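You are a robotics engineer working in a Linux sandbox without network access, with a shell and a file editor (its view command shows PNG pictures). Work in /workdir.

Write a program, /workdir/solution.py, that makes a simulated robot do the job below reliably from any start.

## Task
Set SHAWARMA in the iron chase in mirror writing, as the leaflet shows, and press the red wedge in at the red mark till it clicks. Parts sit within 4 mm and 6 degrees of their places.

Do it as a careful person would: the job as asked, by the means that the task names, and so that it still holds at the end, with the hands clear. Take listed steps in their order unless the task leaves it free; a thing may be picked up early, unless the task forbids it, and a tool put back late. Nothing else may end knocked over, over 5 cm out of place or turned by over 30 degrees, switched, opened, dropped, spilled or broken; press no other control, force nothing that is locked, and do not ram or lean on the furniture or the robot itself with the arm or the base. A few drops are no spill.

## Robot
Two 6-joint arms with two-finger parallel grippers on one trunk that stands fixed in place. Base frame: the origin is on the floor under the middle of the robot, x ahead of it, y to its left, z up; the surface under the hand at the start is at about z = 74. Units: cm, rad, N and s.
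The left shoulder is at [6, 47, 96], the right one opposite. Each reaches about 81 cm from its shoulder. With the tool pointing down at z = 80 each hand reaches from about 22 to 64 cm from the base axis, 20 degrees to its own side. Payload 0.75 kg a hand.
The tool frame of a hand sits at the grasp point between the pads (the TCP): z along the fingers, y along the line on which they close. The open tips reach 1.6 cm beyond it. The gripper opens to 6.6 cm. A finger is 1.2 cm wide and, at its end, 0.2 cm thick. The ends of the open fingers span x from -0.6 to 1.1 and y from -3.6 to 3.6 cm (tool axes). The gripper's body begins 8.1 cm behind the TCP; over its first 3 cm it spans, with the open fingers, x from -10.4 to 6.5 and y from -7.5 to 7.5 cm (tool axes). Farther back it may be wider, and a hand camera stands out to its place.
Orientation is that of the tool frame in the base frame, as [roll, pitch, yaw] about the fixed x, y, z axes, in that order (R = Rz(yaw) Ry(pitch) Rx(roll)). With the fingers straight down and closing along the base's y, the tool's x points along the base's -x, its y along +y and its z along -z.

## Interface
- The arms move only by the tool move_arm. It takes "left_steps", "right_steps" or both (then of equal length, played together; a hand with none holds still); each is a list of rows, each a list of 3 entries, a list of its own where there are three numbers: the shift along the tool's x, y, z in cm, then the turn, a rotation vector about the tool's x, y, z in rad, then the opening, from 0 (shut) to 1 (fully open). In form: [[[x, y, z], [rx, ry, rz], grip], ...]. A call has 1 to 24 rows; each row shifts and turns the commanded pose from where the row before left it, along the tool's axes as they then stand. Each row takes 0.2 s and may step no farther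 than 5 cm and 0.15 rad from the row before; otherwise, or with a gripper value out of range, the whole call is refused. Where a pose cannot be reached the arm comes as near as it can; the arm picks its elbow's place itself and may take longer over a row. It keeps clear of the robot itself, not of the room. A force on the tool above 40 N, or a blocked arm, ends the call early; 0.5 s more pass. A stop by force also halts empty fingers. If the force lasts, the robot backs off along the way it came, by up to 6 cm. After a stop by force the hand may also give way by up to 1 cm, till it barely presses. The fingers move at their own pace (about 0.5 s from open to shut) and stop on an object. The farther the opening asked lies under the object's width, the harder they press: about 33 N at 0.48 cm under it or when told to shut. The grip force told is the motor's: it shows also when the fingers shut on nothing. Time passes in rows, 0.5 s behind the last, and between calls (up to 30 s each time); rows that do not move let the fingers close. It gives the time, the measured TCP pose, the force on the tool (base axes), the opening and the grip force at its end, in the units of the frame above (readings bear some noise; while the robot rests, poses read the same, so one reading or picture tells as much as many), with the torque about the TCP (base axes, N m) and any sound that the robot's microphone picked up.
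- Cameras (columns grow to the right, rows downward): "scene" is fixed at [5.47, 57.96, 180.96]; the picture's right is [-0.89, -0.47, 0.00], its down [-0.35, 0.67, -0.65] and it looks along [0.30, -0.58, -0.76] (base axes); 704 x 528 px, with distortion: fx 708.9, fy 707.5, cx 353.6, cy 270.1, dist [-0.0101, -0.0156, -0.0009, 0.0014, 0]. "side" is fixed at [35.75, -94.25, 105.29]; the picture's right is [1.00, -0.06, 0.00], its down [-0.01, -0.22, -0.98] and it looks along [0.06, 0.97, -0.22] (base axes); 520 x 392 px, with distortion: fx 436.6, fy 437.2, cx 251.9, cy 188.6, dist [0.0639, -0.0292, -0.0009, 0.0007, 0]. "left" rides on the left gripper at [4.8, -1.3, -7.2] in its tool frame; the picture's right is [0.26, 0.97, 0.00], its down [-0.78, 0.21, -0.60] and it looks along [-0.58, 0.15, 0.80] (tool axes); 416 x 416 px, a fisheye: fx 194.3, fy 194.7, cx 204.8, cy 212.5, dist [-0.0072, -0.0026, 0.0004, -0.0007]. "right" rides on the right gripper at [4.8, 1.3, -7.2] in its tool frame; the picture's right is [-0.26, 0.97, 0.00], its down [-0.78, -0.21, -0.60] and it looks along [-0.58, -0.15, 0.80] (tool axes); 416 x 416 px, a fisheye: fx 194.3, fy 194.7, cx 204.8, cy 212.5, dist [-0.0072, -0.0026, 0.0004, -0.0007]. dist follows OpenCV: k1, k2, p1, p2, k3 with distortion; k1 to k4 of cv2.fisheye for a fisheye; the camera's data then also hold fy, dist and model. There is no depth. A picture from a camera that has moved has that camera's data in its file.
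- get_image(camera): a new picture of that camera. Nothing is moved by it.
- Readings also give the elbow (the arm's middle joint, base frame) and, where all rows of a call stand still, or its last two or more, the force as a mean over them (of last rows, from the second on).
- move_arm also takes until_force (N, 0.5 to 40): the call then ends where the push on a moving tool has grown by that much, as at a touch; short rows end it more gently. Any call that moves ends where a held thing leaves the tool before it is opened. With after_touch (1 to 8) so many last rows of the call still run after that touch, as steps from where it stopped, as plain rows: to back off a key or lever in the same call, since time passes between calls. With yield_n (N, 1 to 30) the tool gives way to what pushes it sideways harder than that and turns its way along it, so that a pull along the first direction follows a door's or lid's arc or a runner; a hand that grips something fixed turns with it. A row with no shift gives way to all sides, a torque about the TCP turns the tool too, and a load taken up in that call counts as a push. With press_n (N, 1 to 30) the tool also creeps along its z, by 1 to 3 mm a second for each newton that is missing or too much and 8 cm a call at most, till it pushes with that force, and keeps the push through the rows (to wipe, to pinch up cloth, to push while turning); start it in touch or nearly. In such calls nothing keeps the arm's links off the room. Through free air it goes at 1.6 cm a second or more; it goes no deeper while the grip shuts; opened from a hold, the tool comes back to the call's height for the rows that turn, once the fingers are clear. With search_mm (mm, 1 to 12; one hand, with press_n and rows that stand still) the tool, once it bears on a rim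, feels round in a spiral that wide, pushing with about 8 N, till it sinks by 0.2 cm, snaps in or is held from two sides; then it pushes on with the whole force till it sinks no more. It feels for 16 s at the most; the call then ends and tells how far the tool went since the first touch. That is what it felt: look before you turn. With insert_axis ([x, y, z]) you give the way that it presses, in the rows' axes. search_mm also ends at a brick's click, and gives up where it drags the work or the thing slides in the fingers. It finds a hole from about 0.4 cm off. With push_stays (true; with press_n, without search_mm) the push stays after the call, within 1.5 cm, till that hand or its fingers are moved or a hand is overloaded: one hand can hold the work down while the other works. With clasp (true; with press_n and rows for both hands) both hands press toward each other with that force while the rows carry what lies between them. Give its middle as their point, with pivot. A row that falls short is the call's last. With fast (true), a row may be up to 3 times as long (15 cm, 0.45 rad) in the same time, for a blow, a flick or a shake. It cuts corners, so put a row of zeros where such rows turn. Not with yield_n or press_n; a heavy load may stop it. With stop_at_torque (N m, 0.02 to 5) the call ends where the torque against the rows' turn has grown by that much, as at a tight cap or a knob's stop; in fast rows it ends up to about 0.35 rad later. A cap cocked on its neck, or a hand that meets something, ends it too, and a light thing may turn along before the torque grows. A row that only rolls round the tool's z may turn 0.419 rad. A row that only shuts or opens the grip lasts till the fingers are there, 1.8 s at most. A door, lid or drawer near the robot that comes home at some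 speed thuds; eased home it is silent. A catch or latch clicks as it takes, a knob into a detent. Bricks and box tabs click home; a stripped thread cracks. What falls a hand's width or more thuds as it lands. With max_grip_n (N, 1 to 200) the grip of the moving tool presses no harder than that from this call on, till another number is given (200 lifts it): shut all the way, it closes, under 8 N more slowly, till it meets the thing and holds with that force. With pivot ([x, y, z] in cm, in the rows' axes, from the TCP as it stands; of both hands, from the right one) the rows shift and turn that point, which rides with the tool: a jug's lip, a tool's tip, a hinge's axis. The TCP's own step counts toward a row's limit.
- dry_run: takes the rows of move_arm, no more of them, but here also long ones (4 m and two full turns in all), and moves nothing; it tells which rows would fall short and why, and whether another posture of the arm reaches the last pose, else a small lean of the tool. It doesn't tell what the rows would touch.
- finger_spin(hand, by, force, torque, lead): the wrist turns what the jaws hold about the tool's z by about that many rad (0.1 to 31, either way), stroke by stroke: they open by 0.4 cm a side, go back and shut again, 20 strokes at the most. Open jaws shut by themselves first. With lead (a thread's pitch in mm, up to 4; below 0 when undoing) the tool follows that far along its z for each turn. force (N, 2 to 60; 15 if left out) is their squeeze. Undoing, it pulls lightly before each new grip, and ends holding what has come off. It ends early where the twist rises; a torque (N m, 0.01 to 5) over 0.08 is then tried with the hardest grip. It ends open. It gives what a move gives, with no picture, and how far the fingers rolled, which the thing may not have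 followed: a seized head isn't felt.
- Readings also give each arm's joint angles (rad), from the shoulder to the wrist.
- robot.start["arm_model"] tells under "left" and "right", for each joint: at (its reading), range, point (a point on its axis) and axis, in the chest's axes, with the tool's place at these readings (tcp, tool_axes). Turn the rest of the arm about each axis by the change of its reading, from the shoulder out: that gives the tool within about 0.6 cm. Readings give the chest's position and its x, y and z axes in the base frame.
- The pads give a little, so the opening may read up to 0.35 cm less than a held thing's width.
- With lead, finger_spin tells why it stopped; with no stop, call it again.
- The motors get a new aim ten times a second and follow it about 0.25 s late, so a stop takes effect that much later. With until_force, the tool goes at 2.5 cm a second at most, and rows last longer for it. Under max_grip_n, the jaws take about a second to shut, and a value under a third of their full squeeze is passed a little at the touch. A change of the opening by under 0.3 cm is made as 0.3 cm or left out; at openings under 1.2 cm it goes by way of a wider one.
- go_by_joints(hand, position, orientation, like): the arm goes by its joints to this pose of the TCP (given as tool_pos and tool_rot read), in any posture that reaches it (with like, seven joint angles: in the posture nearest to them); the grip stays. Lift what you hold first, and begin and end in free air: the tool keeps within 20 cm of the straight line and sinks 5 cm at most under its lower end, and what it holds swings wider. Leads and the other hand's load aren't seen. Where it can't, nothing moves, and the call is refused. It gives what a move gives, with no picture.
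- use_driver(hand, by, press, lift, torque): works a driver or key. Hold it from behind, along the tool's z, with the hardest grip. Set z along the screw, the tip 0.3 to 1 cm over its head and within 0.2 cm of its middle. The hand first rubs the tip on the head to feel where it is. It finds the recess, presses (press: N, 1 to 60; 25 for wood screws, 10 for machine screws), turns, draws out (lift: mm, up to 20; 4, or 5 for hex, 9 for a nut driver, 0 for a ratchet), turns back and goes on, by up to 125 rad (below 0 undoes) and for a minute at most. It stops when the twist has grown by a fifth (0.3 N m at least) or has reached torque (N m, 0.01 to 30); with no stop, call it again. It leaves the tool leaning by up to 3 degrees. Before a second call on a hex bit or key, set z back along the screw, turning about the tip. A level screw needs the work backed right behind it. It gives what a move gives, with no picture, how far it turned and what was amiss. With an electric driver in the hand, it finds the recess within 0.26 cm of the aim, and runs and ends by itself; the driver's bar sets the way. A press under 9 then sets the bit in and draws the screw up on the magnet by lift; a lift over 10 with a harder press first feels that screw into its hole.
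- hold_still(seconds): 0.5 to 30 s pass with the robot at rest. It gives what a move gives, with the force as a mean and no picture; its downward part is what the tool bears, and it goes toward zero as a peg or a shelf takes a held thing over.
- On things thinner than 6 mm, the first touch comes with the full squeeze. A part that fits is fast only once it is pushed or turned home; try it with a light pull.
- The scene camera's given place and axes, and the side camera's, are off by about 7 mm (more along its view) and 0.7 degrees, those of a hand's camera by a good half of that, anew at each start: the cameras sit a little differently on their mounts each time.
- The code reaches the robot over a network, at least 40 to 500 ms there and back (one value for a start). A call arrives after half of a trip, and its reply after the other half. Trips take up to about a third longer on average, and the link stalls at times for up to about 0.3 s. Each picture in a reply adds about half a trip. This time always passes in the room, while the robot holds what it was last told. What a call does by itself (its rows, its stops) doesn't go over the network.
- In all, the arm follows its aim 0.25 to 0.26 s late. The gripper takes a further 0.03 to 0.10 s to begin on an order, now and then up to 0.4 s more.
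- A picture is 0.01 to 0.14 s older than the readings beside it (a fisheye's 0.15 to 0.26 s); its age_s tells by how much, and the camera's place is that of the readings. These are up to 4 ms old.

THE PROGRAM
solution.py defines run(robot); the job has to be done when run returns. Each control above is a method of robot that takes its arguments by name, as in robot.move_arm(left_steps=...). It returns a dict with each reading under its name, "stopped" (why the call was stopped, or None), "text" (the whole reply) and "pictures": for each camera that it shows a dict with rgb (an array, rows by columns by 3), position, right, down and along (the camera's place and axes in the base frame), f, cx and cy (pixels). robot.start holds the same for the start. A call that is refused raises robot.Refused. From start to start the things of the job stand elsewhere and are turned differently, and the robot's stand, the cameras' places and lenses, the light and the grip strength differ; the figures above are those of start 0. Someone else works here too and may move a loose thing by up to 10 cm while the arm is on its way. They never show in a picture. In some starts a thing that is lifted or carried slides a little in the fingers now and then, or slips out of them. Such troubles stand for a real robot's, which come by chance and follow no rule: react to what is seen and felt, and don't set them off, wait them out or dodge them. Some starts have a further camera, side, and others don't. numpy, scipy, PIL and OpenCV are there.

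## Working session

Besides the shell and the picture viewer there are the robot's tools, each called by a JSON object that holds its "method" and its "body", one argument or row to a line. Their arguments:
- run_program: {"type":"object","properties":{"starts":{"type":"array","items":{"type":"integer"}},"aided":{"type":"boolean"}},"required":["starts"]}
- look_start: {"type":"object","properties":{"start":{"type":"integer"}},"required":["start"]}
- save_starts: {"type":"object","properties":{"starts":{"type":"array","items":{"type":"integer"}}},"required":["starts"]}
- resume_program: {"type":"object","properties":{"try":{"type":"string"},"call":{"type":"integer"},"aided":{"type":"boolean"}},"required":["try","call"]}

Start 0 reads:
time: 0.0
left_tool_pos: [35.17, 4.09, 96.56]
left_tool_rot: [3.129, -0.007, 3.14]
left_ft_force: [-0.9, 1.1, -0.7]
left_torque: [-0.04, -0.03, 0.02]
left_opening: 6.59
left_grasp_force: 0.0
left_joint angles: [0.974, 0.616, 0.0, 0.972, 0.0, 1.569, 0.972]
left_elbow: [18.51, 28.59, 117.11]
right_tool_pos: [36.15, -38.33, 100.38]
right_tool_rot: [-3.138, -0.009, -3.141]
right_ft_force: [-0.5, -0.3, 0.9]
right_torque: [-0.02, 0.04, 0.0]
right_opening: 6.59
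right_grasp_force: 0.1
right_joint angles: [0.281, -0.124, 0.0, 1.901, 0.0, 1.375, 0.279]
right_elbow: [8.08, -46.4, 126.51]
chest position: [0.02, 0.01, 95.98]
chest axes: [[1.0, 0.0, 0.0], [0.0, 1.0, 0.0], [0.0, 0.0, 1.0]]
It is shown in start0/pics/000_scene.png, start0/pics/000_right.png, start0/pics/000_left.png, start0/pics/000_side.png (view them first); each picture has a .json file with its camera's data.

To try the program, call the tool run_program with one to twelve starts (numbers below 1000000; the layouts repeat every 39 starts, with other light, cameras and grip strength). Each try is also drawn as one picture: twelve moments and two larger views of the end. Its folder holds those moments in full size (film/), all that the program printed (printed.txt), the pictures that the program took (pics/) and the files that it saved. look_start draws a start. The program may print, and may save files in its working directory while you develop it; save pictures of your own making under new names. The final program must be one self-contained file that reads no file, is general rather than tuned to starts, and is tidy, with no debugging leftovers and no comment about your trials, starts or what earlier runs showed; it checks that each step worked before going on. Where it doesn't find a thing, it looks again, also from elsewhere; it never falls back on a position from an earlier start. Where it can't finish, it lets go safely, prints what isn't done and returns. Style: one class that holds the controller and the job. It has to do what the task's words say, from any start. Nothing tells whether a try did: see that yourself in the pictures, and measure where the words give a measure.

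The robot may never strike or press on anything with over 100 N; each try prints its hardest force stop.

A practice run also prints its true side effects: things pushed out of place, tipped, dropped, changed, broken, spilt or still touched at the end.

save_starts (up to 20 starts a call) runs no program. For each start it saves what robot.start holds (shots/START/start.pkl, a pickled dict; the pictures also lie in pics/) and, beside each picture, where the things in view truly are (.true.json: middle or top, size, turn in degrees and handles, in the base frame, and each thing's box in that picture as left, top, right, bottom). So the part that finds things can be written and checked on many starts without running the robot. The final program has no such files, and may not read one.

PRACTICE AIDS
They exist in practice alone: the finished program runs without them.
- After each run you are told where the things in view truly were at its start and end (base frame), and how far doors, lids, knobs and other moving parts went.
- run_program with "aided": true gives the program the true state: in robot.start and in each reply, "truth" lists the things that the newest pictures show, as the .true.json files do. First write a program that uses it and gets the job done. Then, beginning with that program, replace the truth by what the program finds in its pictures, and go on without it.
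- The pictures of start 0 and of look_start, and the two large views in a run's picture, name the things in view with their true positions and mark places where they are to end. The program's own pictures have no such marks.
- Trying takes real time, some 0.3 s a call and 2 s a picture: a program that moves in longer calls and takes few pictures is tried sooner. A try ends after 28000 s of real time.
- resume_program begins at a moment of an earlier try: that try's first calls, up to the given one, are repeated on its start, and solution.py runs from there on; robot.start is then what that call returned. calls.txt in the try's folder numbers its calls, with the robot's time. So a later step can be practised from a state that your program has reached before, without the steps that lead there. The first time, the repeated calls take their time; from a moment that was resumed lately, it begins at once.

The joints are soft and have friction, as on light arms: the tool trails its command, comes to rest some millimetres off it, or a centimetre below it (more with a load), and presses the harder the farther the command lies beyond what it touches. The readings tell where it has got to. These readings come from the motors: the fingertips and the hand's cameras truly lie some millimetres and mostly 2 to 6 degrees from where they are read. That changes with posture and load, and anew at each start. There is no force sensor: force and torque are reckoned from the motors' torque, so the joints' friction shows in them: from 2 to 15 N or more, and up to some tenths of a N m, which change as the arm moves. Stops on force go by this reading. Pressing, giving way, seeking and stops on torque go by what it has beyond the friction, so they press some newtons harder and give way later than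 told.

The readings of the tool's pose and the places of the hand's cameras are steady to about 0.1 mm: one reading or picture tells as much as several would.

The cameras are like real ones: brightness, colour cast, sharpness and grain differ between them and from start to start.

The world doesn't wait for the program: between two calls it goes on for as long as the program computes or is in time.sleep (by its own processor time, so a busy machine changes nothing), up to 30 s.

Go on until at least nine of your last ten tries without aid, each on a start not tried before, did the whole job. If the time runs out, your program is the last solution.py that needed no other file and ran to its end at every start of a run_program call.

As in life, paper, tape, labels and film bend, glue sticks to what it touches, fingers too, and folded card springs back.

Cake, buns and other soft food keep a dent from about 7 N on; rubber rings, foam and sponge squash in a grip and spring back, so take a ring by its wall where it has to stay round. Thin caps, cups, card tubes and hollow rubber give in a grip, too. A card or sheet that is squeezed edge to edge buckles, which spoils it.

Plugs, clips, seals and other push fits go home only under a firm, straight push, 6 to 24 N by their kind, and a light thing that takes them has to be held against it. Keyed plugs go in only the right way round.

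```bash
cd /workdir; ls -laR . | head -50; cat start0/pics/*.json | head -150; nproc; free -g; python3 -c "import cv2, numpy, scipy; print(cv2.__version__, numpy.__version__, scipy.__version__)"; pip list 2>/dev/null
```

```text
.:
total 16
drwxr-xr-x  4 agent agent 4096 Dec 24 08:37 .
drwxr-xr-x 22 root  root  4096 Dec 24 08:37 ..
drwxr-xr-x  2 agent agent 4096 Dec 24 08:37 pics
drwxr-xr-x  3 agent agent 4096 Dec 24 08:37 start0

./pics:
total 8
drwxr-xr-x 2 agent agent 4096 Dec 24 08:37 .
drwxr-xr-x 4 agent agent 4096 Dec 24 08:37 ..

./start0:
total 12
drwxr-xr-x 3 agent agent 4096 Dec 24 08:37 .
drwxr-xr-x 4 agent agent 4096 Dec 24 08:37 ..
drwxr-xr-x 2 agent agent 4096 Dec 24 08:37 pics

./start0/pics:
total 1316
drwxr-xr-x 2 agent agent   4096 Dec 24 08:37 .
drwxr-xr-x 3 agent agent   4096 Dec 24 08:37 ..
-rw-r--r-- 1 agent agent    271 Jan  1  1970 000_left.json
-rw-r--r-- 1 agent agent 237062 Jan  1  1970 000_left.png
-rw-r--r-- 1 agent agent    276 Jan  1  1970 000_right.json
-rw-r--r-- 1 agent agent 274292 Jan  1  1970 000_right.png
-rw-r--r-- 1 agent agent    275 Jan  1  1970 000_scene.json
-rw-r--r-- 1 agent agent 487179 Jan  1  1970 000_scene.png
-rw-r--r-- 1 agent agent    276 Jan  1  1970 000_side.json
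-rw-r--r-- 1 agent agent 322951 Jan  1  1970 000_side.png
{"position": [30.47, 2.68, 103.8], "right": [-0.2549, 0.9668, 0.0157], "down": [0.7804, 0.1961, 0.5937], "along": [0.571, 0.1635, -0.8045], "f": 194.3, "cx": 204.8, "cy": 212.5, "fy": 194.7, "dist": [-0.0072, -0.0026, 0.0004, -0.0007], "model": "fisheye", "age_s": 0.239}{"position": [31.39, -37.0, 107.62], "right": [0.2552, 0.9669, -0.0036], "down": [0.7817, -0.2042, 0.5894], "along": [0.5691, -0.1533, -0.8079], "f": 194.3, "cx": 204.8, "cy": 212.5, "fy": 194.7, "dist": [-0.0072, -0.0026, 0.0004, -0.0007], "model": "fisheye", "age_s": 0.207}{"position": [5.47, 57.96, 180.96], "right": [-0.8852, -0.4652, 0.0], "down": [-0.3519, 0.6697, -0.654], "along": [0.3042, -0.5789, -0.7565], "f": 708.9, "cx": 353.6, "cy": 270.1, "fy": 707.5, "dist": [-0.0101, -0.0156, -0.0009, 0.0014, 0], "model": "radial", "age_s": 0.071}{"position": [35.75, -94.25, 105.29], "right": [0.9982, -0.0596, 0.0], "down": [-0.0131, -0.2195, -0.9755], "along": [0.0581, 0.9738, -0.2199], "f": 436.6, "cx": 251.9, "cy": 188.6, "fy": 437.2, "dist": [0.0639, -0.0292, -0.0009, 0.0007, 0], "model": "radial", "age_s": 0.067}2
               total        used        free      shared  buff/cache   available
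Mem:               3           0           3           0           0           3
Swap:              0           0           0
4.12.0 2.3.5 1.16.1
```

View /workdir/start0/pics/000_scene.png

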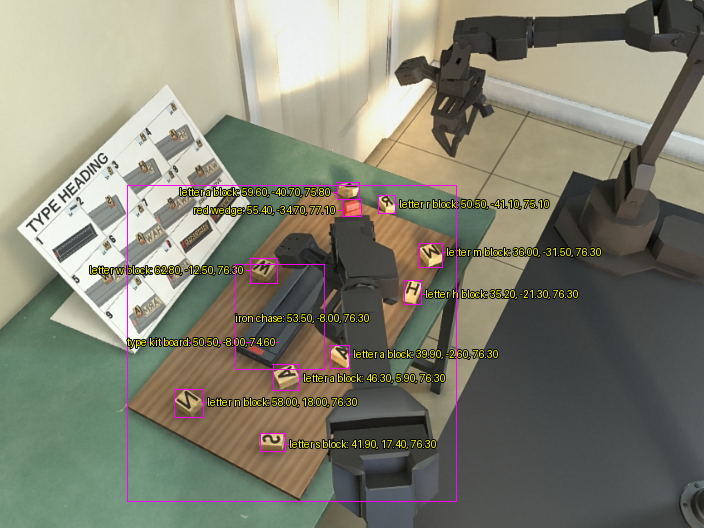

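View /workdir/start0/pics/000_right.png

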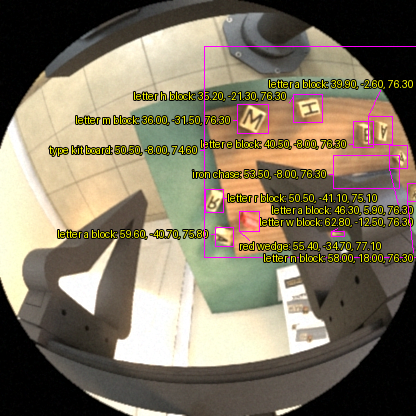

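View /workdir/start0/pics/000_left.png

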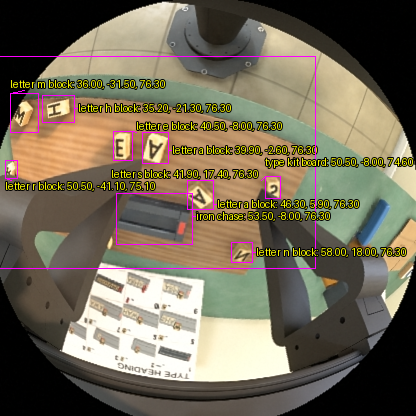

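View /workdir/start0/pics/000_side.png

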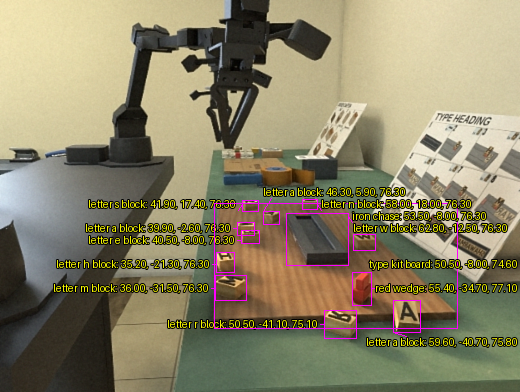

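{"method": "save_starts", "body": {
  "starts": [0,1,2,3,4,5,6,7,8,9,10,11,12,13,14,15,16,17,18,19]
}}

```text
shots/0: start.pkl, pics/000_scene.true.json, pics/000_right.true.json, pics/000_left.true.json, pics/000_side.true.json
shots/1: start.pkl, pics/000_scene.true.json, pics/000_right.true.json, pics/000_left.true.json, pics/000_side.true.json
shots/2: start.pkl, pics/000_scene.true.json, pics/000_right.true.json, pics/000_left.true.json, pics/000_side.true.json
shots/3: start.pkl, pics/000_scene.true.json, pics/000_right.true.json, pics/000_left.true.json, pics/000_side.true.json
shots/4: start.pkl, pics/000_scene.true.json, pics/000_right.true.json, pics/000_left.true.json, pics/000_side.true.json
shots/5: start.pkl, pics/000_scene.true.json, pics/000_right.true.json, pics/000_left.true.json, pics/000_side.true.json
shots/6: start.pkl, pics/000_scene.true.json, pics/000_right.true.json, pics/000_left.true.json, pics/000_side.true.json
shots/7: start.pkl, pics/000_scene.true.json, pics/000_right.true.json, pics/000_left.true.json, pics/000_side.true.json
shots/8: start.pkl, pics/000_scene.true.json, pics/000_right.true.json, pics/000_left.true.json, pics/000_side.true.json
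shots/9: start.pkl, pics/000_scene.true.json, pics/000_right.true.json, pics/000_left.true.json, pics/000_side.true.json
shots/10: start.pkl, pics/000_scene.true.json, pics/000_right.true.json, pics/000_left.true.json, pics/000_side.true.json
shots/11: start.pkl, pics/000_scene.true.json, pics/000_right.true.json, pics/000_left.true.json, pics/000_side.true.json
shots/12: start.pkl, pics/000_scene.true.json, pics/000_right.true.json, pics/000_left.true.json, pics/000_side.true.json
shots/13: start.pkl, pics/000_scene.true.json, pics/000_right.true.json, pics/000_left.true.json, pics/000_side.true.json
shots/14: start.pkl, pics/000_scene.true.json, pics/000_right.true.json, pics/000_left.true.json, pics/000_side.true.json
shots/15: start.pkl, pics/000_scene.true.json, pics/000_right.true.json, pics/000_left.true.json, pics/000_side.true.json
shots/16: start.pkl, pics/000_scene.true.json, pics/000_right.true.json, pics/000_left.true.json, pics/000_side.true.json
shots/17: start.pkl, pics/000_scene.true.json, pics/000_right.true.json, pics/000_left.true.json, pics/000_side.true.json
shots/18: start.pkl, pics/000_scene.true.json, pics/000_right.true.json, pics/000_left.true.json, pics/000_side.true.json
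shots/19: start.pkl, pics/000_scene.true.json, pics/000_right.true.json, pics/000_left.true.json, pics/000_side.true.json
```

{"method": "save_starts", "body": {
  "starts": [20,21,22,23,24,25,26,27,28,29,30,31,32,33,34,35,36,37,38,39]
}}

```text
shots/20: start.pkl, pics/000_scene.true.json, pics/000_right.true.json, pics/000_left.true.json, pics/000_side.true.json
shots/21: start.pkl, pics/000_scene.true.json, pics/000_right.true.json, pics/000_left.true.json, pics/000_side.true.json
shots/22: start.pkl, pics/000_scene.true.json, pics/000_right.true.json, pics/000_left.true.json, pics/000_side.true.json
shots/23: start.pkl, pics/000_scene.true.json, pics/000_right.true.json, pics/000_left.true.json, pics/000_side.true.json
shots/24: start.pkl, pics/000_scene.true.json, pics/000_right.true.json, pics/000_left.true.json, pics/000_side.true.json
shots/25: start.pkl, pics/000_scene.true.json, pics/000_right.true.json, pics/000_left.true.json, pics/000_side.true.json
shots/26: start.pkl, pics/000_scene.true.json, pics/000_right.true.json, pics/000_left.true.json, pics/000_side.true.json
shots/27: start.pkl, pics/000_scene.true.json, pics/000_right.true.json, pics/000_left.true.json, pics/000_side.true.json
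shots/28: start.pkl, pics/000_scene.true.json, pics/000_right.true.json, pics/000_left.true.json, pics/000_side.true.json
shots/29: start.pkl, pics/000_scene.true.json, pics/000_right.true.json, pics/000_left.true.json, pics/000_side.true.json
shots/30: start.pkl, pics/000_scene.true.json, pics/000_right.true.json, pics/000_left.true.json, pics/000_side.true.json
shots/31: start.pkl, pics/000_scene.true.json, pics/000_right.true.json, pics/000_left.true.json, pics/000_side.true.json
shots/32: start.pkl, pics/000_scene.true.json, pics/000_right.true.json, pics/000_left.true.json, pics/000_side.true.json
shots/33: start.pkl, pics/000_scene.true.json, pics/000_right.true.json, pics/000_left.true.json, pics/000_side.true.json
shots/34: start.pkl, pics/000_scene.true.json, pics/000_right.true.json, pics/000_left.true.json, pics/000_side.true.json
shots/35: start.pkl, pics/000_scene.true.json, pics/000_right.true.json, pics/000_left.true.json, pics/000_side.true.json
shots/36: start.pkl, pics/000_scene.true.json, pics/000_right.true.json, pics/000_left.true.json, pics/000_side.true.json
shots/37: start.pkl, pics/000_scene.true.json, pics/000_right.true.json, pics/000_left.true.json, pics/000_side.true.json
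shots/38: start.pkl, pics/000_scene.true.json, pics/000_right.true.json, pics/000_left.true.json, pics/000_side.true.json
shots/39: start.pkl, pics/000_scene.true.json, pics/000_right.true.json, pics/000_left.true.json, pics/000_side.true.json
```

```bash
cd /workdir; cat > summ.py <<'E'
import json,pickle,numpy as np
for s in range(40):
    st=pickle.load(open(f'shots/{s}/start.pkl','rb'))
    th={}
    best=None
    for c in st['pictures']:
        t=json.load(open(f'shots/{s}/pics/000_{c}.true.json'))['things']
        if best is None or len(t)>len(best): best=t
    print('START',s,list(st['pictures']),st['left_tool_pos'],st['right_tool_pos'],st['chest position'],st['pictures']['scene']['position'],st['pictures']['scene']['rgb'].shape,st['pictures']['scene']['f'])
    print('   ','; '.join(f"{t['name'].replace('letter ','').replace(' block','')} {t['centre'][0]},{t['centre'][1]},{t['centre'][2]} y{t['yaw']:.0f}"+(f" TILT{t['tilt']}" if t['tilt'] else '') for t in best))
E
python3 summ.py
```

```text
START 0 ['scene', 'right', 'left', 'side'] [35.17, 4.09, 96.56] [36.15, -38.33, 100.38] [0.02, 0.01, 95.98] [  5.47  57.96 180.96] (528, 704, 3) 708.9
    s 41.9,17.4,76.3 y-65; h 35.2,-21.3,76.3 y10; a 59.6,-40.7,75.8 y-12 TILT25; w 62.8,-12.5,76.3 y0; a 39.9,-2.6,76.3 y-97; r 50.5,-41.1,75.1 y-126; m 36.0,-31.5,76.3 y55; a 46.3,5.9,76.3 y-34; red wedge 55.4,-34.7,77.1 y142; e 40.5,-8.0,76.3 y-85; type kit board 50.5,-8.0,74.6 y-90; iron chase 53.5,-8.0,76.3 y-90; n 58.0,18.0,76.3 y-97
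START 1 ['scene', 'right', 'left', 'side'] [28.12, 7.19, 108.14] [36.68, -20.05, 103.79] [-0.0, 0.01, 95.98] [-13.03  98.63 208.21] (528, 704, 3) 708.9
    s 33.8,24.3,76.3 y166; h 29.5,17.3,76.3 y147; a 47.5,-20.9,76.3 y-30; w 32.8,-22.8,76.3 y92; a 43.3,13.0,76.3 y-97; r 60.1,-16.3,76.3 y73; m 55.4,-23.9,76.3 y-87; a 52.8,17.6,76.3 y30; red wedge 53.5,-29.0,77.1 y-90; e 35.5,-3.0,76.3 y-85; iron chase 48.5,-3.0,76.3 y-90; type kit board 45.5,-3.0,74.6 y-90; n 53.0,23.0,76.3 y-97
START 2 ['scene', 'right', 'left', 'side'] [27.89, 7.9, 108.24] [35.94, -21.51, 104.17] [-0.0, 0.01, 96.02] [ 50.14  45.7  159.46] (528, 704, 3) 539.2
    s 53.5,4.2,76.3 y24; h 35.1,-14.2,76.3 y-116; a 46.5,-36.5,75.3 y165 TILT90; w 58.5,-6.2,76.0 y-114 TILT26; a 37.7,23.5,76.3 y174; r 52.6,-30.7,76.3 y-76; m 42.2,-26.3,76.3 y-170; a 38.5,16.3,76.3 y-100; red wedge 50.8,-12.9,77.1 y-96; e 30.5,-3.0,76.3 y-85; iron chase 43.5,-3.0,76.3 y-90; type kit board 40.5,-3.0,74.6 y-90; n 48.0,23.0,76.3 y-97
START 3 ['scene', 'right', 'left', 'side'] [32.24, 14.69, 101.01] [32.45, -14.27, 105.14] [0.01, -0.0, 96.0] [ -8.06 126.64 193.81] (528, 704, 3) 708.9
    s 28.4,7.8,76.3 y126; h 31.6,33.0,76.3 y-28; a 53.3,-9.9,76.3 y-84; w 41.8,31.0,76.3 y-110; a 52.5,16.7,76.3 y149; r 57.4,-14.5,76.3 y110; m 40.6,-7.1,76.3 y142; a 54.0,7.9,76.3 y4; red wedge 52.3,-16.4,77.1 y-152; e 30.5,12.0,76.3 y-85; iron chase 43.5,12.0,76.3 y-90; type kit board 40.5,12.0,74.6 y-90; n 48.0,38.0,76.3 y-97; type leaflet 69.3,13.7,87.3 y-91
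START 4 ['scene', 'right', 'left', 'side'] [30.64, 17.77, 108.65] [27.56, -8.98, 105.86] [-0.01, 0.01, 96.01] [ 20.84  72.45 136.43] (528, 704, 3) 624.0
    s 52.9,22.0,76.3 y100; h 27.6,-2.9,76.3 y63; a 53.6,-7.7,76.3 y-57; w 33.6,15.0,76.3 y169; a 42.8,19.8,76.3 y-2; r 31.3,-30.3,75.8 y-131 TILT27; m 31.2,7.7,76.3 y43; a 27.2,20.0,76.3 y100; red wedge 56.2,-21.6,77.1 y-11; e 30.5,2.0,76.3 y-85; iron chase 43.5,2.0,76.3 y-90; type kit board 40.5,2.0,74.6 y-90; n 48.0,28.0,76.3 y-97
START 5 ['scene', 'right', 'left', 'side'] [31.46, 16.35, 107.94] [38.83, -15.51, 96.67] [0.0, 0.01, 96.0] [ 65.61 -70.21 136.77] (528, 704, 3) 637.8
    s 38.8,30.1,75.1 y81; h 54.2,-22.4,75.7 y87 TILT23; a 43.7,-28.9,76.3 y-173; w 34.1,16.9,76.3 y70; a 51.0,19.9,76.3 y-65; r 34.4,-33.2,76.3 y-125; m 49.2,-0.6,76.3 y149; a 22.5,4.3,76.3 y90; red wedge 46.3,-17.4,77.1 y-127; iron chase 38.5,-3.0,76.3 y-90; type kit board 35.5,-3.0,74.6 y-90; e 25.5,-3.0,76.3 y-85; n 43.0,23.0,76.3 y-97; type leaflet 72.0,-7.6,87.3 y-92
START 6 ['scene', 'right', 'left', 'side'] [34.66, 7.09, 96.62] [32.24, -14.65, 101.12] [-0.0, -0.01, 96.0] [ 70.49 -45.35 160.53] (528, 704, 3) 526.7
    s 59.6,14.6,76.3 y-150; h 33.0,13.0,76.3 y-102; a 31.1,-23.7,76.3 y10; w 63.7,-6.8,75.9 y45 TILT22; a 50.9,30.3,75.3 y16 TILT90; r 46.6,-19.7,76.3 y6; m 38.0,-27.1,76.3 y-85; a 44.0,14.1,76.3 y127; red wedge 55.6,-20.8,77.1 y-23; e 35.5,-3.0,76.3 y-85; type kit board 45.5,-3.0,74.6 y-90; iron chase 48.5,-3.0,76.3 y-90; n 53.0,23.0,76.3 y-97
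START 7 ['scene', 'right', 'left', 'side'] [34.31, 8.52, 96.67] [30.02, -18.84, 108.0] [-0.01, -0.0, 95.99] [ 71.47 -37.56 162.77] (528, 704, 3) 549.0
    s 56.3,7.7,76.3 y46; h 26.4,18.9,76.3 y88; a 39.4,-19.7,76.3 y-42; w 26.2,3.0,76.3 y-48; a 39.4,30.0,75.1 y-175; r 54.9,-12.6,76.3 y149; m 54.3,-31.8,76.3 y-144; a 30.7,25.2,76.3 y-144; red wedge 57.1,-19.6,77.1 y-97; e 30.5,-3.0,76.3 y-85; iron chase 43.5,-3.0,76.3 y-90; type kit board 40.5,-3.0,74.6 y-90; n 48.0,23.0,76.3 y-97; type leaflet 72.4,-5.3,87.3 y-93
START 8 ['scene', 'right', 'left', 'side'] [31.59, 16.01, 106.0] [33.32, -11.88, 100.9] [-0.01, 0.01, 96.01] [-21.84 -41.91 143.16] (528, 704, 3) 647.1
    s 27.9,39.7,75.0 y16 TILT90; h 47.2,-6.7,76.3 y-73; a 30.3,-5.7,76.3 y174; w 21.9,-4.0,76.3 y25; a 49.0,5.9,76.3 y-51; r 49.6,-18.6,76.3 y-36; m 23.0,-22.1,76.3 y-82; a 52.0,15.5,76.3 y-74; red wedge 45.4,-1.3,77.1 y25; iron chase 38.5,7.0,76.3 y-90; e 25.5,7.0,76.3 y-85; type kit board 35.5,7.0,74.6 y-90; n 43.0,33.0,76.3 y-97; type leaflet 70.2,2.4,87.3 y-93
START 9 ['scene', 'right', 'left', 'side'] [34.97, 5.28, 96.59] [36.1, -27.08, 106.14] [-0.0, 0.01, 96.01] [ 19.89 -78.07 140.34] (528, 704, 3) 700.4
    s 49.5,0.0,76.3 y-174; h 20.2,5.2,76.3 y153; a 47.6,-18.0,76.3 y-14; w 30.2,15.0,76.3 y80; a 20.8,23.9,76.3 y-14; r 31.4,-31.7,76.3 y-29; m 22.8,-20.2,76.3 y73; a 21.2,14.3,76.3 y108; red wedge 44.4,-25.7,77.1 y-109; iron chase 38.5,-3.0,76.3 y-90; type kit board 35.5,-3.0,74.6 y-90; e 25.5,-3.0,76.3 y-85; n 43.0,23.0,76.3 y-97; type leaflet 72.5,-12.6,87.3 y-90
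START 10 ['scene', 'right', 'left', 'side'] [26.11, 12.72, 107.67] [37.19, -19.18, 102.08] [-0.0, -0.01, 96.01] [ 24.18  75.37 140.5 ] (528, 704, 3) 606.6
    s 27.3,26.9,76.3 y137; h 31.2,20.4,76.3 y-178; a 58.4,-24.1,76.0 y-85 TILT36; w 52.5,-8.1,76.3 y-124; a 35.5,-7.0,76.3 y-20; r 37.9,-19.9,76.3 y-161; m 52.2,10.2,76.3 y15; a 25.6,5.5,76.3 y-3; red wedge 55.1,-0.3,77.1 y167; e 30.5,2.0,76.3 y-85; iron chase 43.5,2.0,76.3 y-90; type kit board 40.5,2.0,74.6 y-90; n 48.0,28.0,76.3 y-97
START 11 ['scene', 'right', 'left', 'side'] [27.43, 9.58, 105.62] [37.28, -19.02, 101.76] [0.01, -0.01, 96.0] [ 23.96  68.42 151.83] (528, 704, 3) 626.2
    s 28.8,30.2,76.3 y19; h 37.0,26.8,76.3 y90; a 50.9,3.5,76.3 y117; w 56.7,-5.0,76.3 y172; a 32.9,-3.7,76.3 y97; r 40.2,-15.5,76.3 y-142; m 35.3,-22.2,76.3 y-161; a 42.9,31.8,76.3 y-2; red wedge 52.2,-19.2,77.1 y46; e 30.5,7.0,76.3 y-85; iron chase 43.5,7.0,76.3 y-90; type kit board 40.5,7.0,74.6 y-90; n 48.0,33.0,76.3 y-97
START 12 ['scene', 'right', 'left', 'side'] [32.57, 14.07, 104.32] [37.08, -19.47, 103.18] [-0.0, 0.01, 95.99] [ 35.44  62.77 154.5 ] (528, 704, 3) 708.9
    s 28.7,17.7,76.3 y175; h 31.9,4.4,76.3 y119; a 57.5,3.5,76.3 y175; w 37.2,-28.4,76.3 y134; a 39.5,7.8,76.3 y104; r 31.2,-10.5,76.3 y-173; m 56.4,-16.1,76.3 y27; a 40.5,14.1,76.3 y-108; red wedge 50.8,-26.9,77.1 y-179; e 35.5,-3.0,76.3 y-85; iron chase 48.5,-3.0,76.3 y-90; type kit board 45.5,-3.0,74.6 y-90; n 53.0,23.0,76.3 y-97
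START 13 ['scene', 'right', 'left', 'side'] [28.01, 7.64, 107.93] [31.69, -15.84, 108.47] [0.01, 0.01, 96.0] [ 23.52  71.79 137.24] (528, 704, 3) 606.5
    s 31.6,14.2,76.3 y92; h 52.6,-8.4,76.3 y-60; a 35.2,-26.8,76.3 y165; w 34.0,22.9,76.3 y6; a 32.7,29.3,76.3 y-169; r 36.8,-8.2,76.3 y-16; m 50.4,-28.9,76.3 y156; a 55.8,10.5,76.3 y-161; red wedge 51.4,-0.2,77.1 y56; e 30.5,2.0,76.3 y-85; iron chase 43.5,2.0,76.3 y-90; type kit board 40.5,2.0,74.6 y-90; n 48.0,28.0,76.3 y-97
START 14 ['scene', 'right', 'left', 'side'] [35.37, 1.44, 96.47] [38.73, -36.21, 105.55] [-0.01, -0.01, 96.02] [ -2.32  62.78 192.39] (528, 704, 3) 708.9
    s 46.3,29.0,75.9 y-180 TILT33; h 53.4,8.0,76.3 y-47; a 26.9,-17.3,76.3 y157; w 33.3,27.7,76.3 y35; a 54.0,-14.1,76.3 y-81; r 25.1,-2.3,76.3 y173; m 40.4,-36.1,75.7 y-131 TILT17; a 35.4,-20.1,76.3 y38; red wedge 45.1,-31.1,77.1 y175; e 30.5,-3.0,76.3 y-85; iron chase 43.5,-3.0,76.3 y-90; type kit board 40.5,-3.0,74.6 y-90; n 48.0,23.0,76.3 y-97; type leaflet 76.4,9.0,87.3 y-92
START 15 ['scene', 'right', 'left', 'side'] [33.52, 11.33, 103.46] [39.55, -47.03, 103.02] [0.0, -0.0, 95.99] [  5.74  69.71 139.01] (528, 704, 3) 612.4
    s 43.4,26.3,76.3 y122; h 52.0,18.2,76.3 y-160; a 25.0,-5.8,76.3 y6; w 41.8,-14.3,76.3 y-71; a 53.6,7.8,75.9 y-122 TILT26; r 26.2,1.4,76.3 y-123; m 30.9,-11.6,76.3 y43; a 20.2,27.6,76.3 y144; red wedge 51.4,-22.6,77.1 y18; iron chase 38.5,7.0,76.3 y-90; e 25.5,7.0,76.3 y-85; type kit board 35.5,7.0,74.6 y-90; n 43.0,33.0,76.3 y-97; type leaflet 69.5,15.1,87.3 y-86
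START 16 ['scene', 'right', 'left', 'side'] [35.02, 5.24, 96.55] [35.73, -29.23, 103.11] [-0.01, 0.02, 96.0] [ -0.64 -97.11 154.57] (528, 704, 3) 708.9
    s 39.7,12.5,76.3 y-105; h 36.0,-23.9,76.3 y49; a 55.2,-26.3,75.1 y-159; w 58.8,14.0,76.3 y82; a 59.7,-6.0,76.3 y90; r 51.0,-13.1,76.3 y-158; m 45.1,-25.8,75.1 y96; a 35.5,-9.0,76.3 y-33; red wedge 57.2,-21.3,77.1 y-70; e 35.5,7.0,76.3 y-85; type kit board 45.5,7.0,74.6 y-90; iron chase 48.5,7.0,76.3 y-90; n 53.0,33.0,76.3 y-97
START 17 ['scene', 'right', 'left', 'side'] [34.31, 8.78, 102.5] [36.0, -29.52, 108.11] [0.01, 0.0, 96.0] [ -7.32 -37.48 159.54] (528, 704, 3) 708.9
    s 46.9,14.0,76.3 y119; h 48.9,7.7,76.3 y-26; a 38.0,-23.1,76.3 y33; w 24.7,18.3,76.3 y-43; a 30.7,5.7,76.3 y-158; r 22.4,-12.7,76.3 y117; m 51.4,-31.8,76.3 y71; a 30.2,27.6,76.3 y-168; red wedge 46.8,-21.1,77.1 y134; iron chase 38.5,-3.0,76.3 y-90; e 25.5,-3.0,76.3 y-85; type kit board 35.5,-3.0,74.6 y-90; n 43.0,23.0,76.3 y-97; type leaflet 70.2,-7.7,87.3 y-94
START 18 ['scene', 'right', 'left', 'side'] [31.79, 15.67, 104.61] [32.28, -14.51, 100.87] [-0.0, -0.01, 96.0] [ 76.19  46.45 156.99] (528, 704, 3) 512.5
    s 52.5,28.7,76.3 y-92; h 50.8,14.3,76.3 y-111; a 30.1,0.9,76.3 y39; w 56.9,15.0,76.3 y162; a 52.6,21.8,76.3 y3; r 56.9,6.2,76.3 y106; m 24.7,-16.5,76.3 y154; a 28.2,32.7,76.3 y-179; red wedge 53.0,-23.8,77.1 y-50; e 30.5,7.0,76.3 y-85; iron chase 43.5,7.0,76.3 y-90; type kit board 40.5,7.0,74.6 y-90; n 48.0,33.0,76.3 y-97
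START 19 ['scene', 'right', 'left', 'side'] [43.81, 31.23, 99.38] [34.63, -7.41, 102.12] [-0.0, 0.01, 95.99] [ 56.75  80.43 184.01] (528, 704, 3) 708.9
    s 31.5,33.5,76.3 y69; h 55.7,-2.9,76.3 y50; a 53.2,2.9,76.3 y-150; w 26.8,21.9,76.3 y159; a 41.5,27.6,76.3 y12; r 38.4,-23.6,76.3 y148; m 41.4,-13.2,76.3 y-123; a 41.3,40.0,75.1 y-7; red wedge 56.3,-13.4,77.1 y-159; n 48.0,33.0,76.3 y-97; e 30.5,7.0,76.3 y-85; iron chase 43.5,7.0,76.3 y-90; type kit board 40.5,7.0,74.6 y-90; type leaflet 74.2,6.8,87.3 y-90; blue tape gun 39.9,67.9,76.9 y10
START 20 ['scene', 'right', 'left', 'side'] [35.34, 0.71, 96.51] [38.34, -37.92, 107.66] [-0.0, 0.01, 96.0] [-15.21  72.56 174.27] (528, 704, 3) 708.9
    s 49.4,20.6,76.3 y-123; h 37.0,-26.1,76.3 y-31; a 49.3,-27.9,76.3 y-46; w 34.0,15.5,76.3 y-156; a 51.8,-4.9,76.3 y-77; r 30.7,-8.7,76.3 y-4; m 24.2,-33.8,76.3 y-30; a 33.4,26.5,76.3 y-67; red wedge 48.3,-36.5,75.9 y14; iron chase 38.5,-3.0,76.3 y-90; type kit board 35.5,-3.0,74.6 y-90; e 25.5,-3.0,76.3 y-85; n 43.0,23.0,76.3 y-97; type leaflet 70.2,-5.4,87.3 y-94
START 21 ['scene', 'right', 'left', 'side'] [28.97, 1.39, 104.57] [39.54, -40.93, 105.51] [0.01, -0.01, 95.99] [ -32.03 -101.22  208.88] (528, 704, 3) 708.9
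    s 30.7,20.4,76.3 y95; h 22.6,-32.0,76.3 y-145; a 53.2,-24.1,76.1 y116 TILT33; w 48.5,-4.1,76.3 y29; a 36.8,13.3,76.3 y-178; r 37.0,-28.0,76.3 y43; m 32.1,-40.7,75.1 y-87; a 48.2,4.6,76.3 y-126; red wedge 51.7,-38.1,77.1 y162; e 25.5,-8.0,76.3 y-85; iron chase 38.5,-8.0,76.3 y-90; type kit board 35.5,-8.0,74.6 y-90; n 43.0,18.0,76.3 y-97
START 22 ['scene', 'right', 'left', 'side'] [26.15, 12.55, 108.78] [34.42, -8.03, 96.67] [-0.01, -0.01, 96.0] [ 12.66  79.51 135.76] (528, 704, 3) 613.7
    s 46.9,42.9,76.3 y-2; h 35.1,7.4,76.3 y-163; a 55.5,-1.4,76.3 y-160; w 31.6,41.6,76.3 y-166; a 53.6,11.7,76.3 y-131; r 45.5,-5.9,76.3 y128; m 44.5,-20.7,75.8 y170 TILT25; a 24.7,9.6,76.3 y27; red wedge 52.8,-12.1,77.1 y100; e 30.5,12.0,76.3 y-85; iron chase 43.5,12.0,76.3 y-90; type kit board 40.5,12.0,74.6 y-90
START 23 ['scene', 'right', 'left', 'side'] [35.36, 0.22, 96.51] [40.85, -38.08, 108.78] [-0.0, 0.01, 95.99] [ 72.5  -73.02 138.88] (528, 704, 3) 627.0
    s 35.4,11.7,76.3 y150; h 45.2,-19.7,76.3 y-29; a 56.1,-33.6,76.3 y-106; w 56.2,13.7,76.3 y20; a 54.1,-4.9,76.3 y147; r 25.1,-6.4,76.3 y96; m 35.1,-19.2,76.3 y54; a 28.0,10.3,76.3 y-25; red wedge 45.2,-36.0,75.9 y-74; e 30.5,-3.0,76.3 y-85; iron chase 43.5,-3.0,76.3 y-90; type kit board 40.5,-3.0,74.6 y-90; n 48.0,23.0,76.3 y-97; type leaflet 73.8,2.9,87.3 y-86
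START 24 ['scene', 'right', 'left', 'side'] [31.74, 15.74, 104.91] [33.58, -11.13, 101.99] [-0.03, 0.0, 95.99] [ 25.26  79.86 144.55] (528, 704, 3) 575.3
    s 30.5,28.5,76.3 y152; h 61.3,11.3,76.3 y134; a 37.9,-10.8,76.3 y179; w 40.9,18.8,76.3 y-120; a 34.2,20.8,76.3 y-164; r 33.1,4.1,76.3 y-83; m 52.4,-8.0,76.3 y110; a 57.7,25.5,76.3 y58; red wedge 57.8,-18.6,77.1 y124; e 35.5,12.0,76.3 y-85; type kit board 45.5,12.0,74.6 y-90; iron chase 48.5,12.0,76.3 y-90; n 53.0,38.0,76.3 y-97
START 25 ['scene', 'right', 'left', 'side'] [32.94, 12.92, 102.03] [27.65, -8.81, 106.66] [-0.01, -0.0, 95.98] [  7.84  71.97 137.85] (528, 704, 3) 685.5
    s 51.6,22.5,76.3 y-29; h 47.9,14.3,76.3 y-123; a 48.1,-17.9,76.3 y97; w 31.5,9.2,76.3 y-89; a 31.4,19.2,76.3 y-51; r 49.4,-25.9,76.3 y-169; m 32.2,-19.0,76.3 y-140; a 26.9,35.1,75.1 y55; red wedge 49.8,-4.3,77.1 y-127; iron chase 38.5,2.0,76.3 y-90; e 25.5,2.0,76.3 y-85; type kit board 35.5,2.0,74.6 y-90; n 43.0,28.0,76.3 y-97; type leaflet 67.2,9.1,87.3 y-83
START 26 ['scene', 'right', 'left', 'side'] [27.84, 8.17, 107.52] [42.49, -26.95, 99.64] [0.01, 0.0, 96.01] [ -2.15 104.56 152.88] (528, 704, 3) 708.9
    s 29.1,16.9,76.3 y136; h 33.9,23.5,76.3 y170; a 27.7,-26.2,75.1 y-131; w 22.0,33.6,76.3 y121; a 55.4,-4.3,75.3 y22 TILT90; r 34.7,-13.4,76.3 y91; m 53.3,-22.1,76.1 y62 TILT29; a 52.1,5.0,76.3 y-76; red wedge 43.7,-23.9,77.1 y165; e 25.5,7.0,76.3 y-85; iron chase 38.5,7.0,76.3 y-90; type kit board 35.5,7.0,74.6 y-90; n 43.0,33.0,76.3 y-97
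START 27 ['scene', 'right', 'left', 'side'] [26.69, 11.44, 107.57] [33.53, -11.4, 99.77] [-0.01, 0.01, 96.0] [ 10.47  70.31 144.59] (528, 704, 3) 595.7
    s 29.7,35.9,75.0 y-34 TILT90; h 55.1,-20.1,76.3 y162; a 51.7,7.5,76.3 y-163; w 35.8,18.4,76.3 y54; a 28.8,15.5,76.3 y46; r 40.4,-32.7,75.1 y25 TILT90; m 52.0,-12.8,76.3 y-80; a 39.5,32.6,76.3 y71; red wedge 52.0,-27.5,77.1 y38; e 30.5,2.0,76.3 y-85; iron chase 43.5,2.0,76.3 y-90; type kit board 40.5,2.0,74.6 y-90; n 48.0,28.0,76.3 y-97
START 28 ['scene', 'right', 'left', 'side'] [35.2, 3.29, 96.53] [38.82, -33.37, 107.1] [0.01, -0.0, 95.99] [ 67.99 -84.18 135.97] (528, 704, 3) 675.8
    s 56.4,-5.6,76.3 y-69; h 34.1,0.9,76.3 y-4; a 41.3,-41.9,75.3 y73 TILT90; w 52.3,-13.2,76.3 y-9; a 29.9,11.0,76.3 y-130; r 25.5,-31.0,76.3 y-99; m 36.9,-31.1,76.3 y-20; a 52.3,3.9,76.3 y-133; red wedge 54.0,-27.4,77.1 y-13; e 30.5,-8.0,76.3 y-85; iron chase 43.5,-8.0,76.3 y-90; type kit board 40.5,-8.0,74.6 y-90; n 48.0,18.0,76.3 y-97; type leaflet 74.2,5.1,87.3 y-92
START 29 ['scene', 'right', 'left', 'side'] [36.65, 29.46, 105.0] [39.3, -61.54, 102.21] [-0.0, 0.0, 96.0] [ 73.97  59.88 152.92] (528, 704, 3) 577.4
    s 59.9,24.6,75.0 y-3 TILT90; h 57.4,-5.3,76.3 y7; a 51.8,23.8,76.3 y155; w 52.5,1.8,76.3 y-23; a 43.1,41.7,76.3 y166; r 40.5,-21.2,75.1 y75; m 31.1,-11.8,76.3 y53; a 24.8,35.8,76.3 y-20; red wedge 53.4,8.9,77.1 y148; n 48.0,38.0,76.3 y-97; e 30.5,12.0,76.3 y-85; iron chase 43.5,12.0,76.3 y-90; type kit board 40.5,12.0,74.6 y-90; type leaflet 71.0,16.9,87.3 y-90
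START 30 ['scene', 'right', 'left', 'side'] [30.33, 18.39, 108.64] [34.82, -6.29, 96.61] [0.01, -0.0, 95.98] [ 13.48  69.67 155.19] (528, 704, 3) 635.2
    s 32.0,34.1,76.3 y-21; h 34.3,26.3,76.3 y33; a 30.3,-17.2,76.3 y19; w 27.4,6.8,76.3 y-143; a 26.2,30.9,76.3 y-35; r 56.1,0.3,76.3 y51; m 46.4,-8.5,76.3 y-20; a 53.2,17.8,76.3 y-72; red wedge 55.3,-13.9,77.1 y-46; e 30.5,12.0,76.3 y-85; iron chase 43.5,12.0,76.3 y-90; type kit board 40.5,12.0,74.6 y-90; n 48.0,38.0,76.3 y-97
START 31 ['scene', 'right', 'left', 'side'] [35.37, 0.82, 96.48] [49.95, -46.97, 96.24] [-0.01, 0.01, 96.0] [ 27.24 -83.73 134.04] (528, 704, 3) 639.7
    s 35.9,13.9,76.3 y-164; h 22.9,-10.1,76.3 y39; a 47.2,-26.9,76.3 y-37; w 49.1,10.1,76.3 y23; a 53.5,-8.8,76.0 y-66 TILT28; r 49.0,-16.6,76.3 y-179; m 31.7,-29.9,76.3 y-63; a 19.8,2.5,76.3 y-64; red wedge 42.0,-38.2,74.8 y96 TILT90; iron chase 38.5,-3.0,76.3 y-90; type kit board 35.5,-3.0,74.6 y-90; e 25.5,-3.0,76.3 y-85; n 43.0,23.0,76.3 y-97; type leaflet 69.7,-7.7,87.3 y-83
START 32 ['scene', 'right', 'left', 'side'] [34.9, 5.55, 96.6] [44.48, -38.5, 102.38] [-0.01, 0.02, 95.99] [ 65.68  59.91 137.48] (528, 704, 3) 633.9
    s 20.4,-3.7,76.3 y163; h 21.0,11.8,76.3 y-174; a 30.2,-20.0,76.3 y-112; w 32.9,18.4,76.3 y-20; a 47.3,17.4,76.3 y36; r 48.8,-11.7,76.3 y97; m 45.3,-36.0,75.8 y151 TILT26; a 29.6,27.5,76.3 y-177; red wedge 50.1,-18.3,77.1 y133; iron chase 38.5,-3.0,76.3 y-90; type kit board 35.5,-3.0,74.6 y-90; e 25.5,-3.0,76.3 y-85; n 43.0,23.0,76.3 y-97; type leaflet 64.0,5.3,87.3 y-90
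START 33 ['scene', 'right', 'left', 'side'] [30.41, 18.12, 108.36] [34.27, -8.62, 96.68] [-0.0, 0.0, 96.01] [ 58.18  55.65 163.13] (528, 704, 3) 580.4
    s 22.9,35.9,76.3 y-133; h 26.8,-2.5,76.3 y85; a 31.2,3.2,76.3 y74; w 53.8,24.3,75.9 y124 TILT22; a 48.6,3.7,76.3 y-168; r 31.1,-9.8,76.3 y-37; m 51.7,12.2,76.3 y-27; a 31.0,13.8,76.3 y-153; red wedge 49.4,-16.1,77.1 y150; iron chase 38.5,12.0,76.3 y-90; type kit board 35.5,12.0,74.6 y-90; e 25.5,12.0,76.3 y-85; n 43.0,38.0,76.3 y-97
START 34 ['scene', 'right', 'left', 'side'] [34.65, 7.42, 100.41] [35.55, -22.08, 105.75] [0.01, 0.01, 96.01] [ 22.1   62.48 145.33] (528, 704, 3) 652.7
    s 52.5,8.9,76.3 y-96; h 39.6,-29.3,76.3 y44; a 27.2,-25.6,76.3 y-100; w 43.6,24.7,75.8 y-9 TILT26; a 54.9,-0.5,76.3 y-73; r 35.9,-11.4,76.3 y-94; m 35.7,-4.7,76.3 y179; a 34.9,6.8,76.3 y56; red wedge 61.5,-11.2,75.2 y2 TILT68; e 30.5,-8.0,76.3 y-85; n 48.0,18.0,76.3 y-97; iron chase 43.5,-8.0,76.3 y-90; type kit board 40.5,-8.0,74.6 y-90; type leaflet 72.3,0.8,87.3 y-88
START 35 ['scene', 'right', 'left', 'side'] [27.77, 8.52, 108.25] [38.79, -27.61, 101.74] [-0.0, 0.01, 95.97] [ 71.84  83.4  174.6 ] (528, 704, 3) 708.9
    s 25.9,24.2,76.3 y-65; h 53.9,-13.5,75.9 y-56 TILT23; a 35.0,-17.9,76.3 y-75; w 21.1,7.2,76.3 y-153; a 51.7,1.3,76.3 y125; r 24.1,-9.3,76.3 y41; m 23.3,-25.7,76.3 y-71; a 24.4,30.7,76.3 y136; red wedge 51.3,-27.8,77.1 y33; e 25.5,2.0,76.3 y-85; iron chase 38.5,2.0,76.3 y-90; type kit board 35.5,2.0,74.6 y-90; n 43.0,28.0,76.3 y-97
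START 36 ['scene', 'right', 'left', 'side'] [34.6, 7.34, 96.57] [31.39, -16.32, 107.0] [0.0, 0.01, 96.0] [-20.22  92.11 202.27] (528, 704, 3) 708.9
    s 51.3,6.8,76.3 y-121; h 42.9,-37.6,75.2 y-162 TILT90; a 52.3,-3.7,76.3 y126; w 21.3,12.3,76.3 y7; a 31.3,16.2,76.3 y103; r 23.4,-8.6,76.3 y163; m 31.2,-17.8,76.3 y32; a 49.3,18.8,76.3 y-103; red wedge 48.9,-31.4,77.1 y-167; iron chase 38.5,-3.0,76.3 y-90; type kit board 35.5,-3.0,74.6 y-90; e 25.5,-3.0,76.3 y-85; n 43.0,23.0,76.3 y-97; type leaflet 68.8,-5.6,87.3 y-95
START 37 ['scene', 'right', 'left', 'side'] [31.5, 16.24, 108.09] [37.32, -18.77, 100.07] [-0.01, 0.01, 96.0] [ 79.57  43.44 156.12] (528, 704, 3) 608.2
    s 37.7,30.3,75.0 y-12 TILT90; h 31.6,-27.8,76.3 y-87; a 55.6,-8.7,76.3 y156; w 33.1,22.8,76.3 y20; a 32.3,3.1,76.3 y37; r 46.1,-23.5,76.3 y-64; m 39.6,6.5,76.3 y138; a 46.6,27.0,76.3 y-80; red wedge 56.8,-37.2,74.8 y-97 TILT90; e 35.5,-3.0,76.3 y-85; iron chase 48.5,-3.0,76.3 y-90; type kit board 45.5,-3.0,74.6 y-90; n 53.0,23.0,76.3 y-97
START 38 ['scene', 'right', 'left', 'side'] [40.26, 11.24, 96.59] [31.1, -16.91, 107.39] [-0.01, 0.01, 95.97] [ 46.79 -61.9  160.9 ] (528, 704, 3) 519.3
    s 27.3,18.9,76.3 y-155; h 24.2,-18.2,76.3 y-161; a 42.1,-32.7,76.3 y-31; w 32.3,9.8,76.3 y113; a 43.9,25.9,75.3 y-131 TILT90; r 52.9,-41.4,75.8 y-11 TILT90; m 36.1,-27.9,76.3 y71; a 55.7,16.3,76.3 y160; red wedge 52.0,-12.9,77.1 y32; n 48.0,18.0,76.3 y-97; iron chase 43.5,-8.0,76.3 y-90; type kit board 40.5,-8.0,74.6 y-90; e 30.5,-8.0,76.3 y-85; type leaflet 75.2,-7.9,87.3 y-95
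START 39 ['scene', 'right', 'left', 'side'] [35.35, 2.2, 96.52] [36.54, -30.41, 100.15] [0.0, -0.01, 96.0] [ 14.05 -73.11 141.86] (528, 704, 3) 667.2
    s 41.9,17.4,76.3 y-65; h 35.2,-21.3,76.3 y10; a 59.6,-40.7,75.8 y-12 TILT25; w 62.8,-12.5,76.3 y0; a 39.9,-2.6,76.3 y-97; r 50.5,-41.1,75.1 y-126; m 36.0,-31.5,76.3 y55; a 46.3,5.9,76.3 y-34; red wedge 55.4,-34.7,77.1 y142; e 40.5,-8.0,76.3 y-85; type kit board 50.5,-8.0,74.6 y-90; iron chase 53.5,-8.0,76.3 y-90; n 58.0,18.0,76.3 y-97
```

```bash
cd /workdir; mkdir -p v; python3 -c "
import cv2,numpy as np
im=cv2.imread('shots/0/pics/000_scene.png')
cv2.imwrite('v/a.png',cv2.resize(im[70:510,0:480],None,fx=3,fy=3,interpolation=cv2.INTER_CUBIC))
ims=[cv2.resize(cv2.imread(f'shots/{s}/pics/000_scene.png'),(528,396),interpolation=cv2.INTER_AREA) for s in range(1,13)]
cv2.imwrite('v/b.png',np.vstack([np.hstack(ims[i:i+3]) for i in range(0,12,3)]))
"
```

```text
(no output)
```

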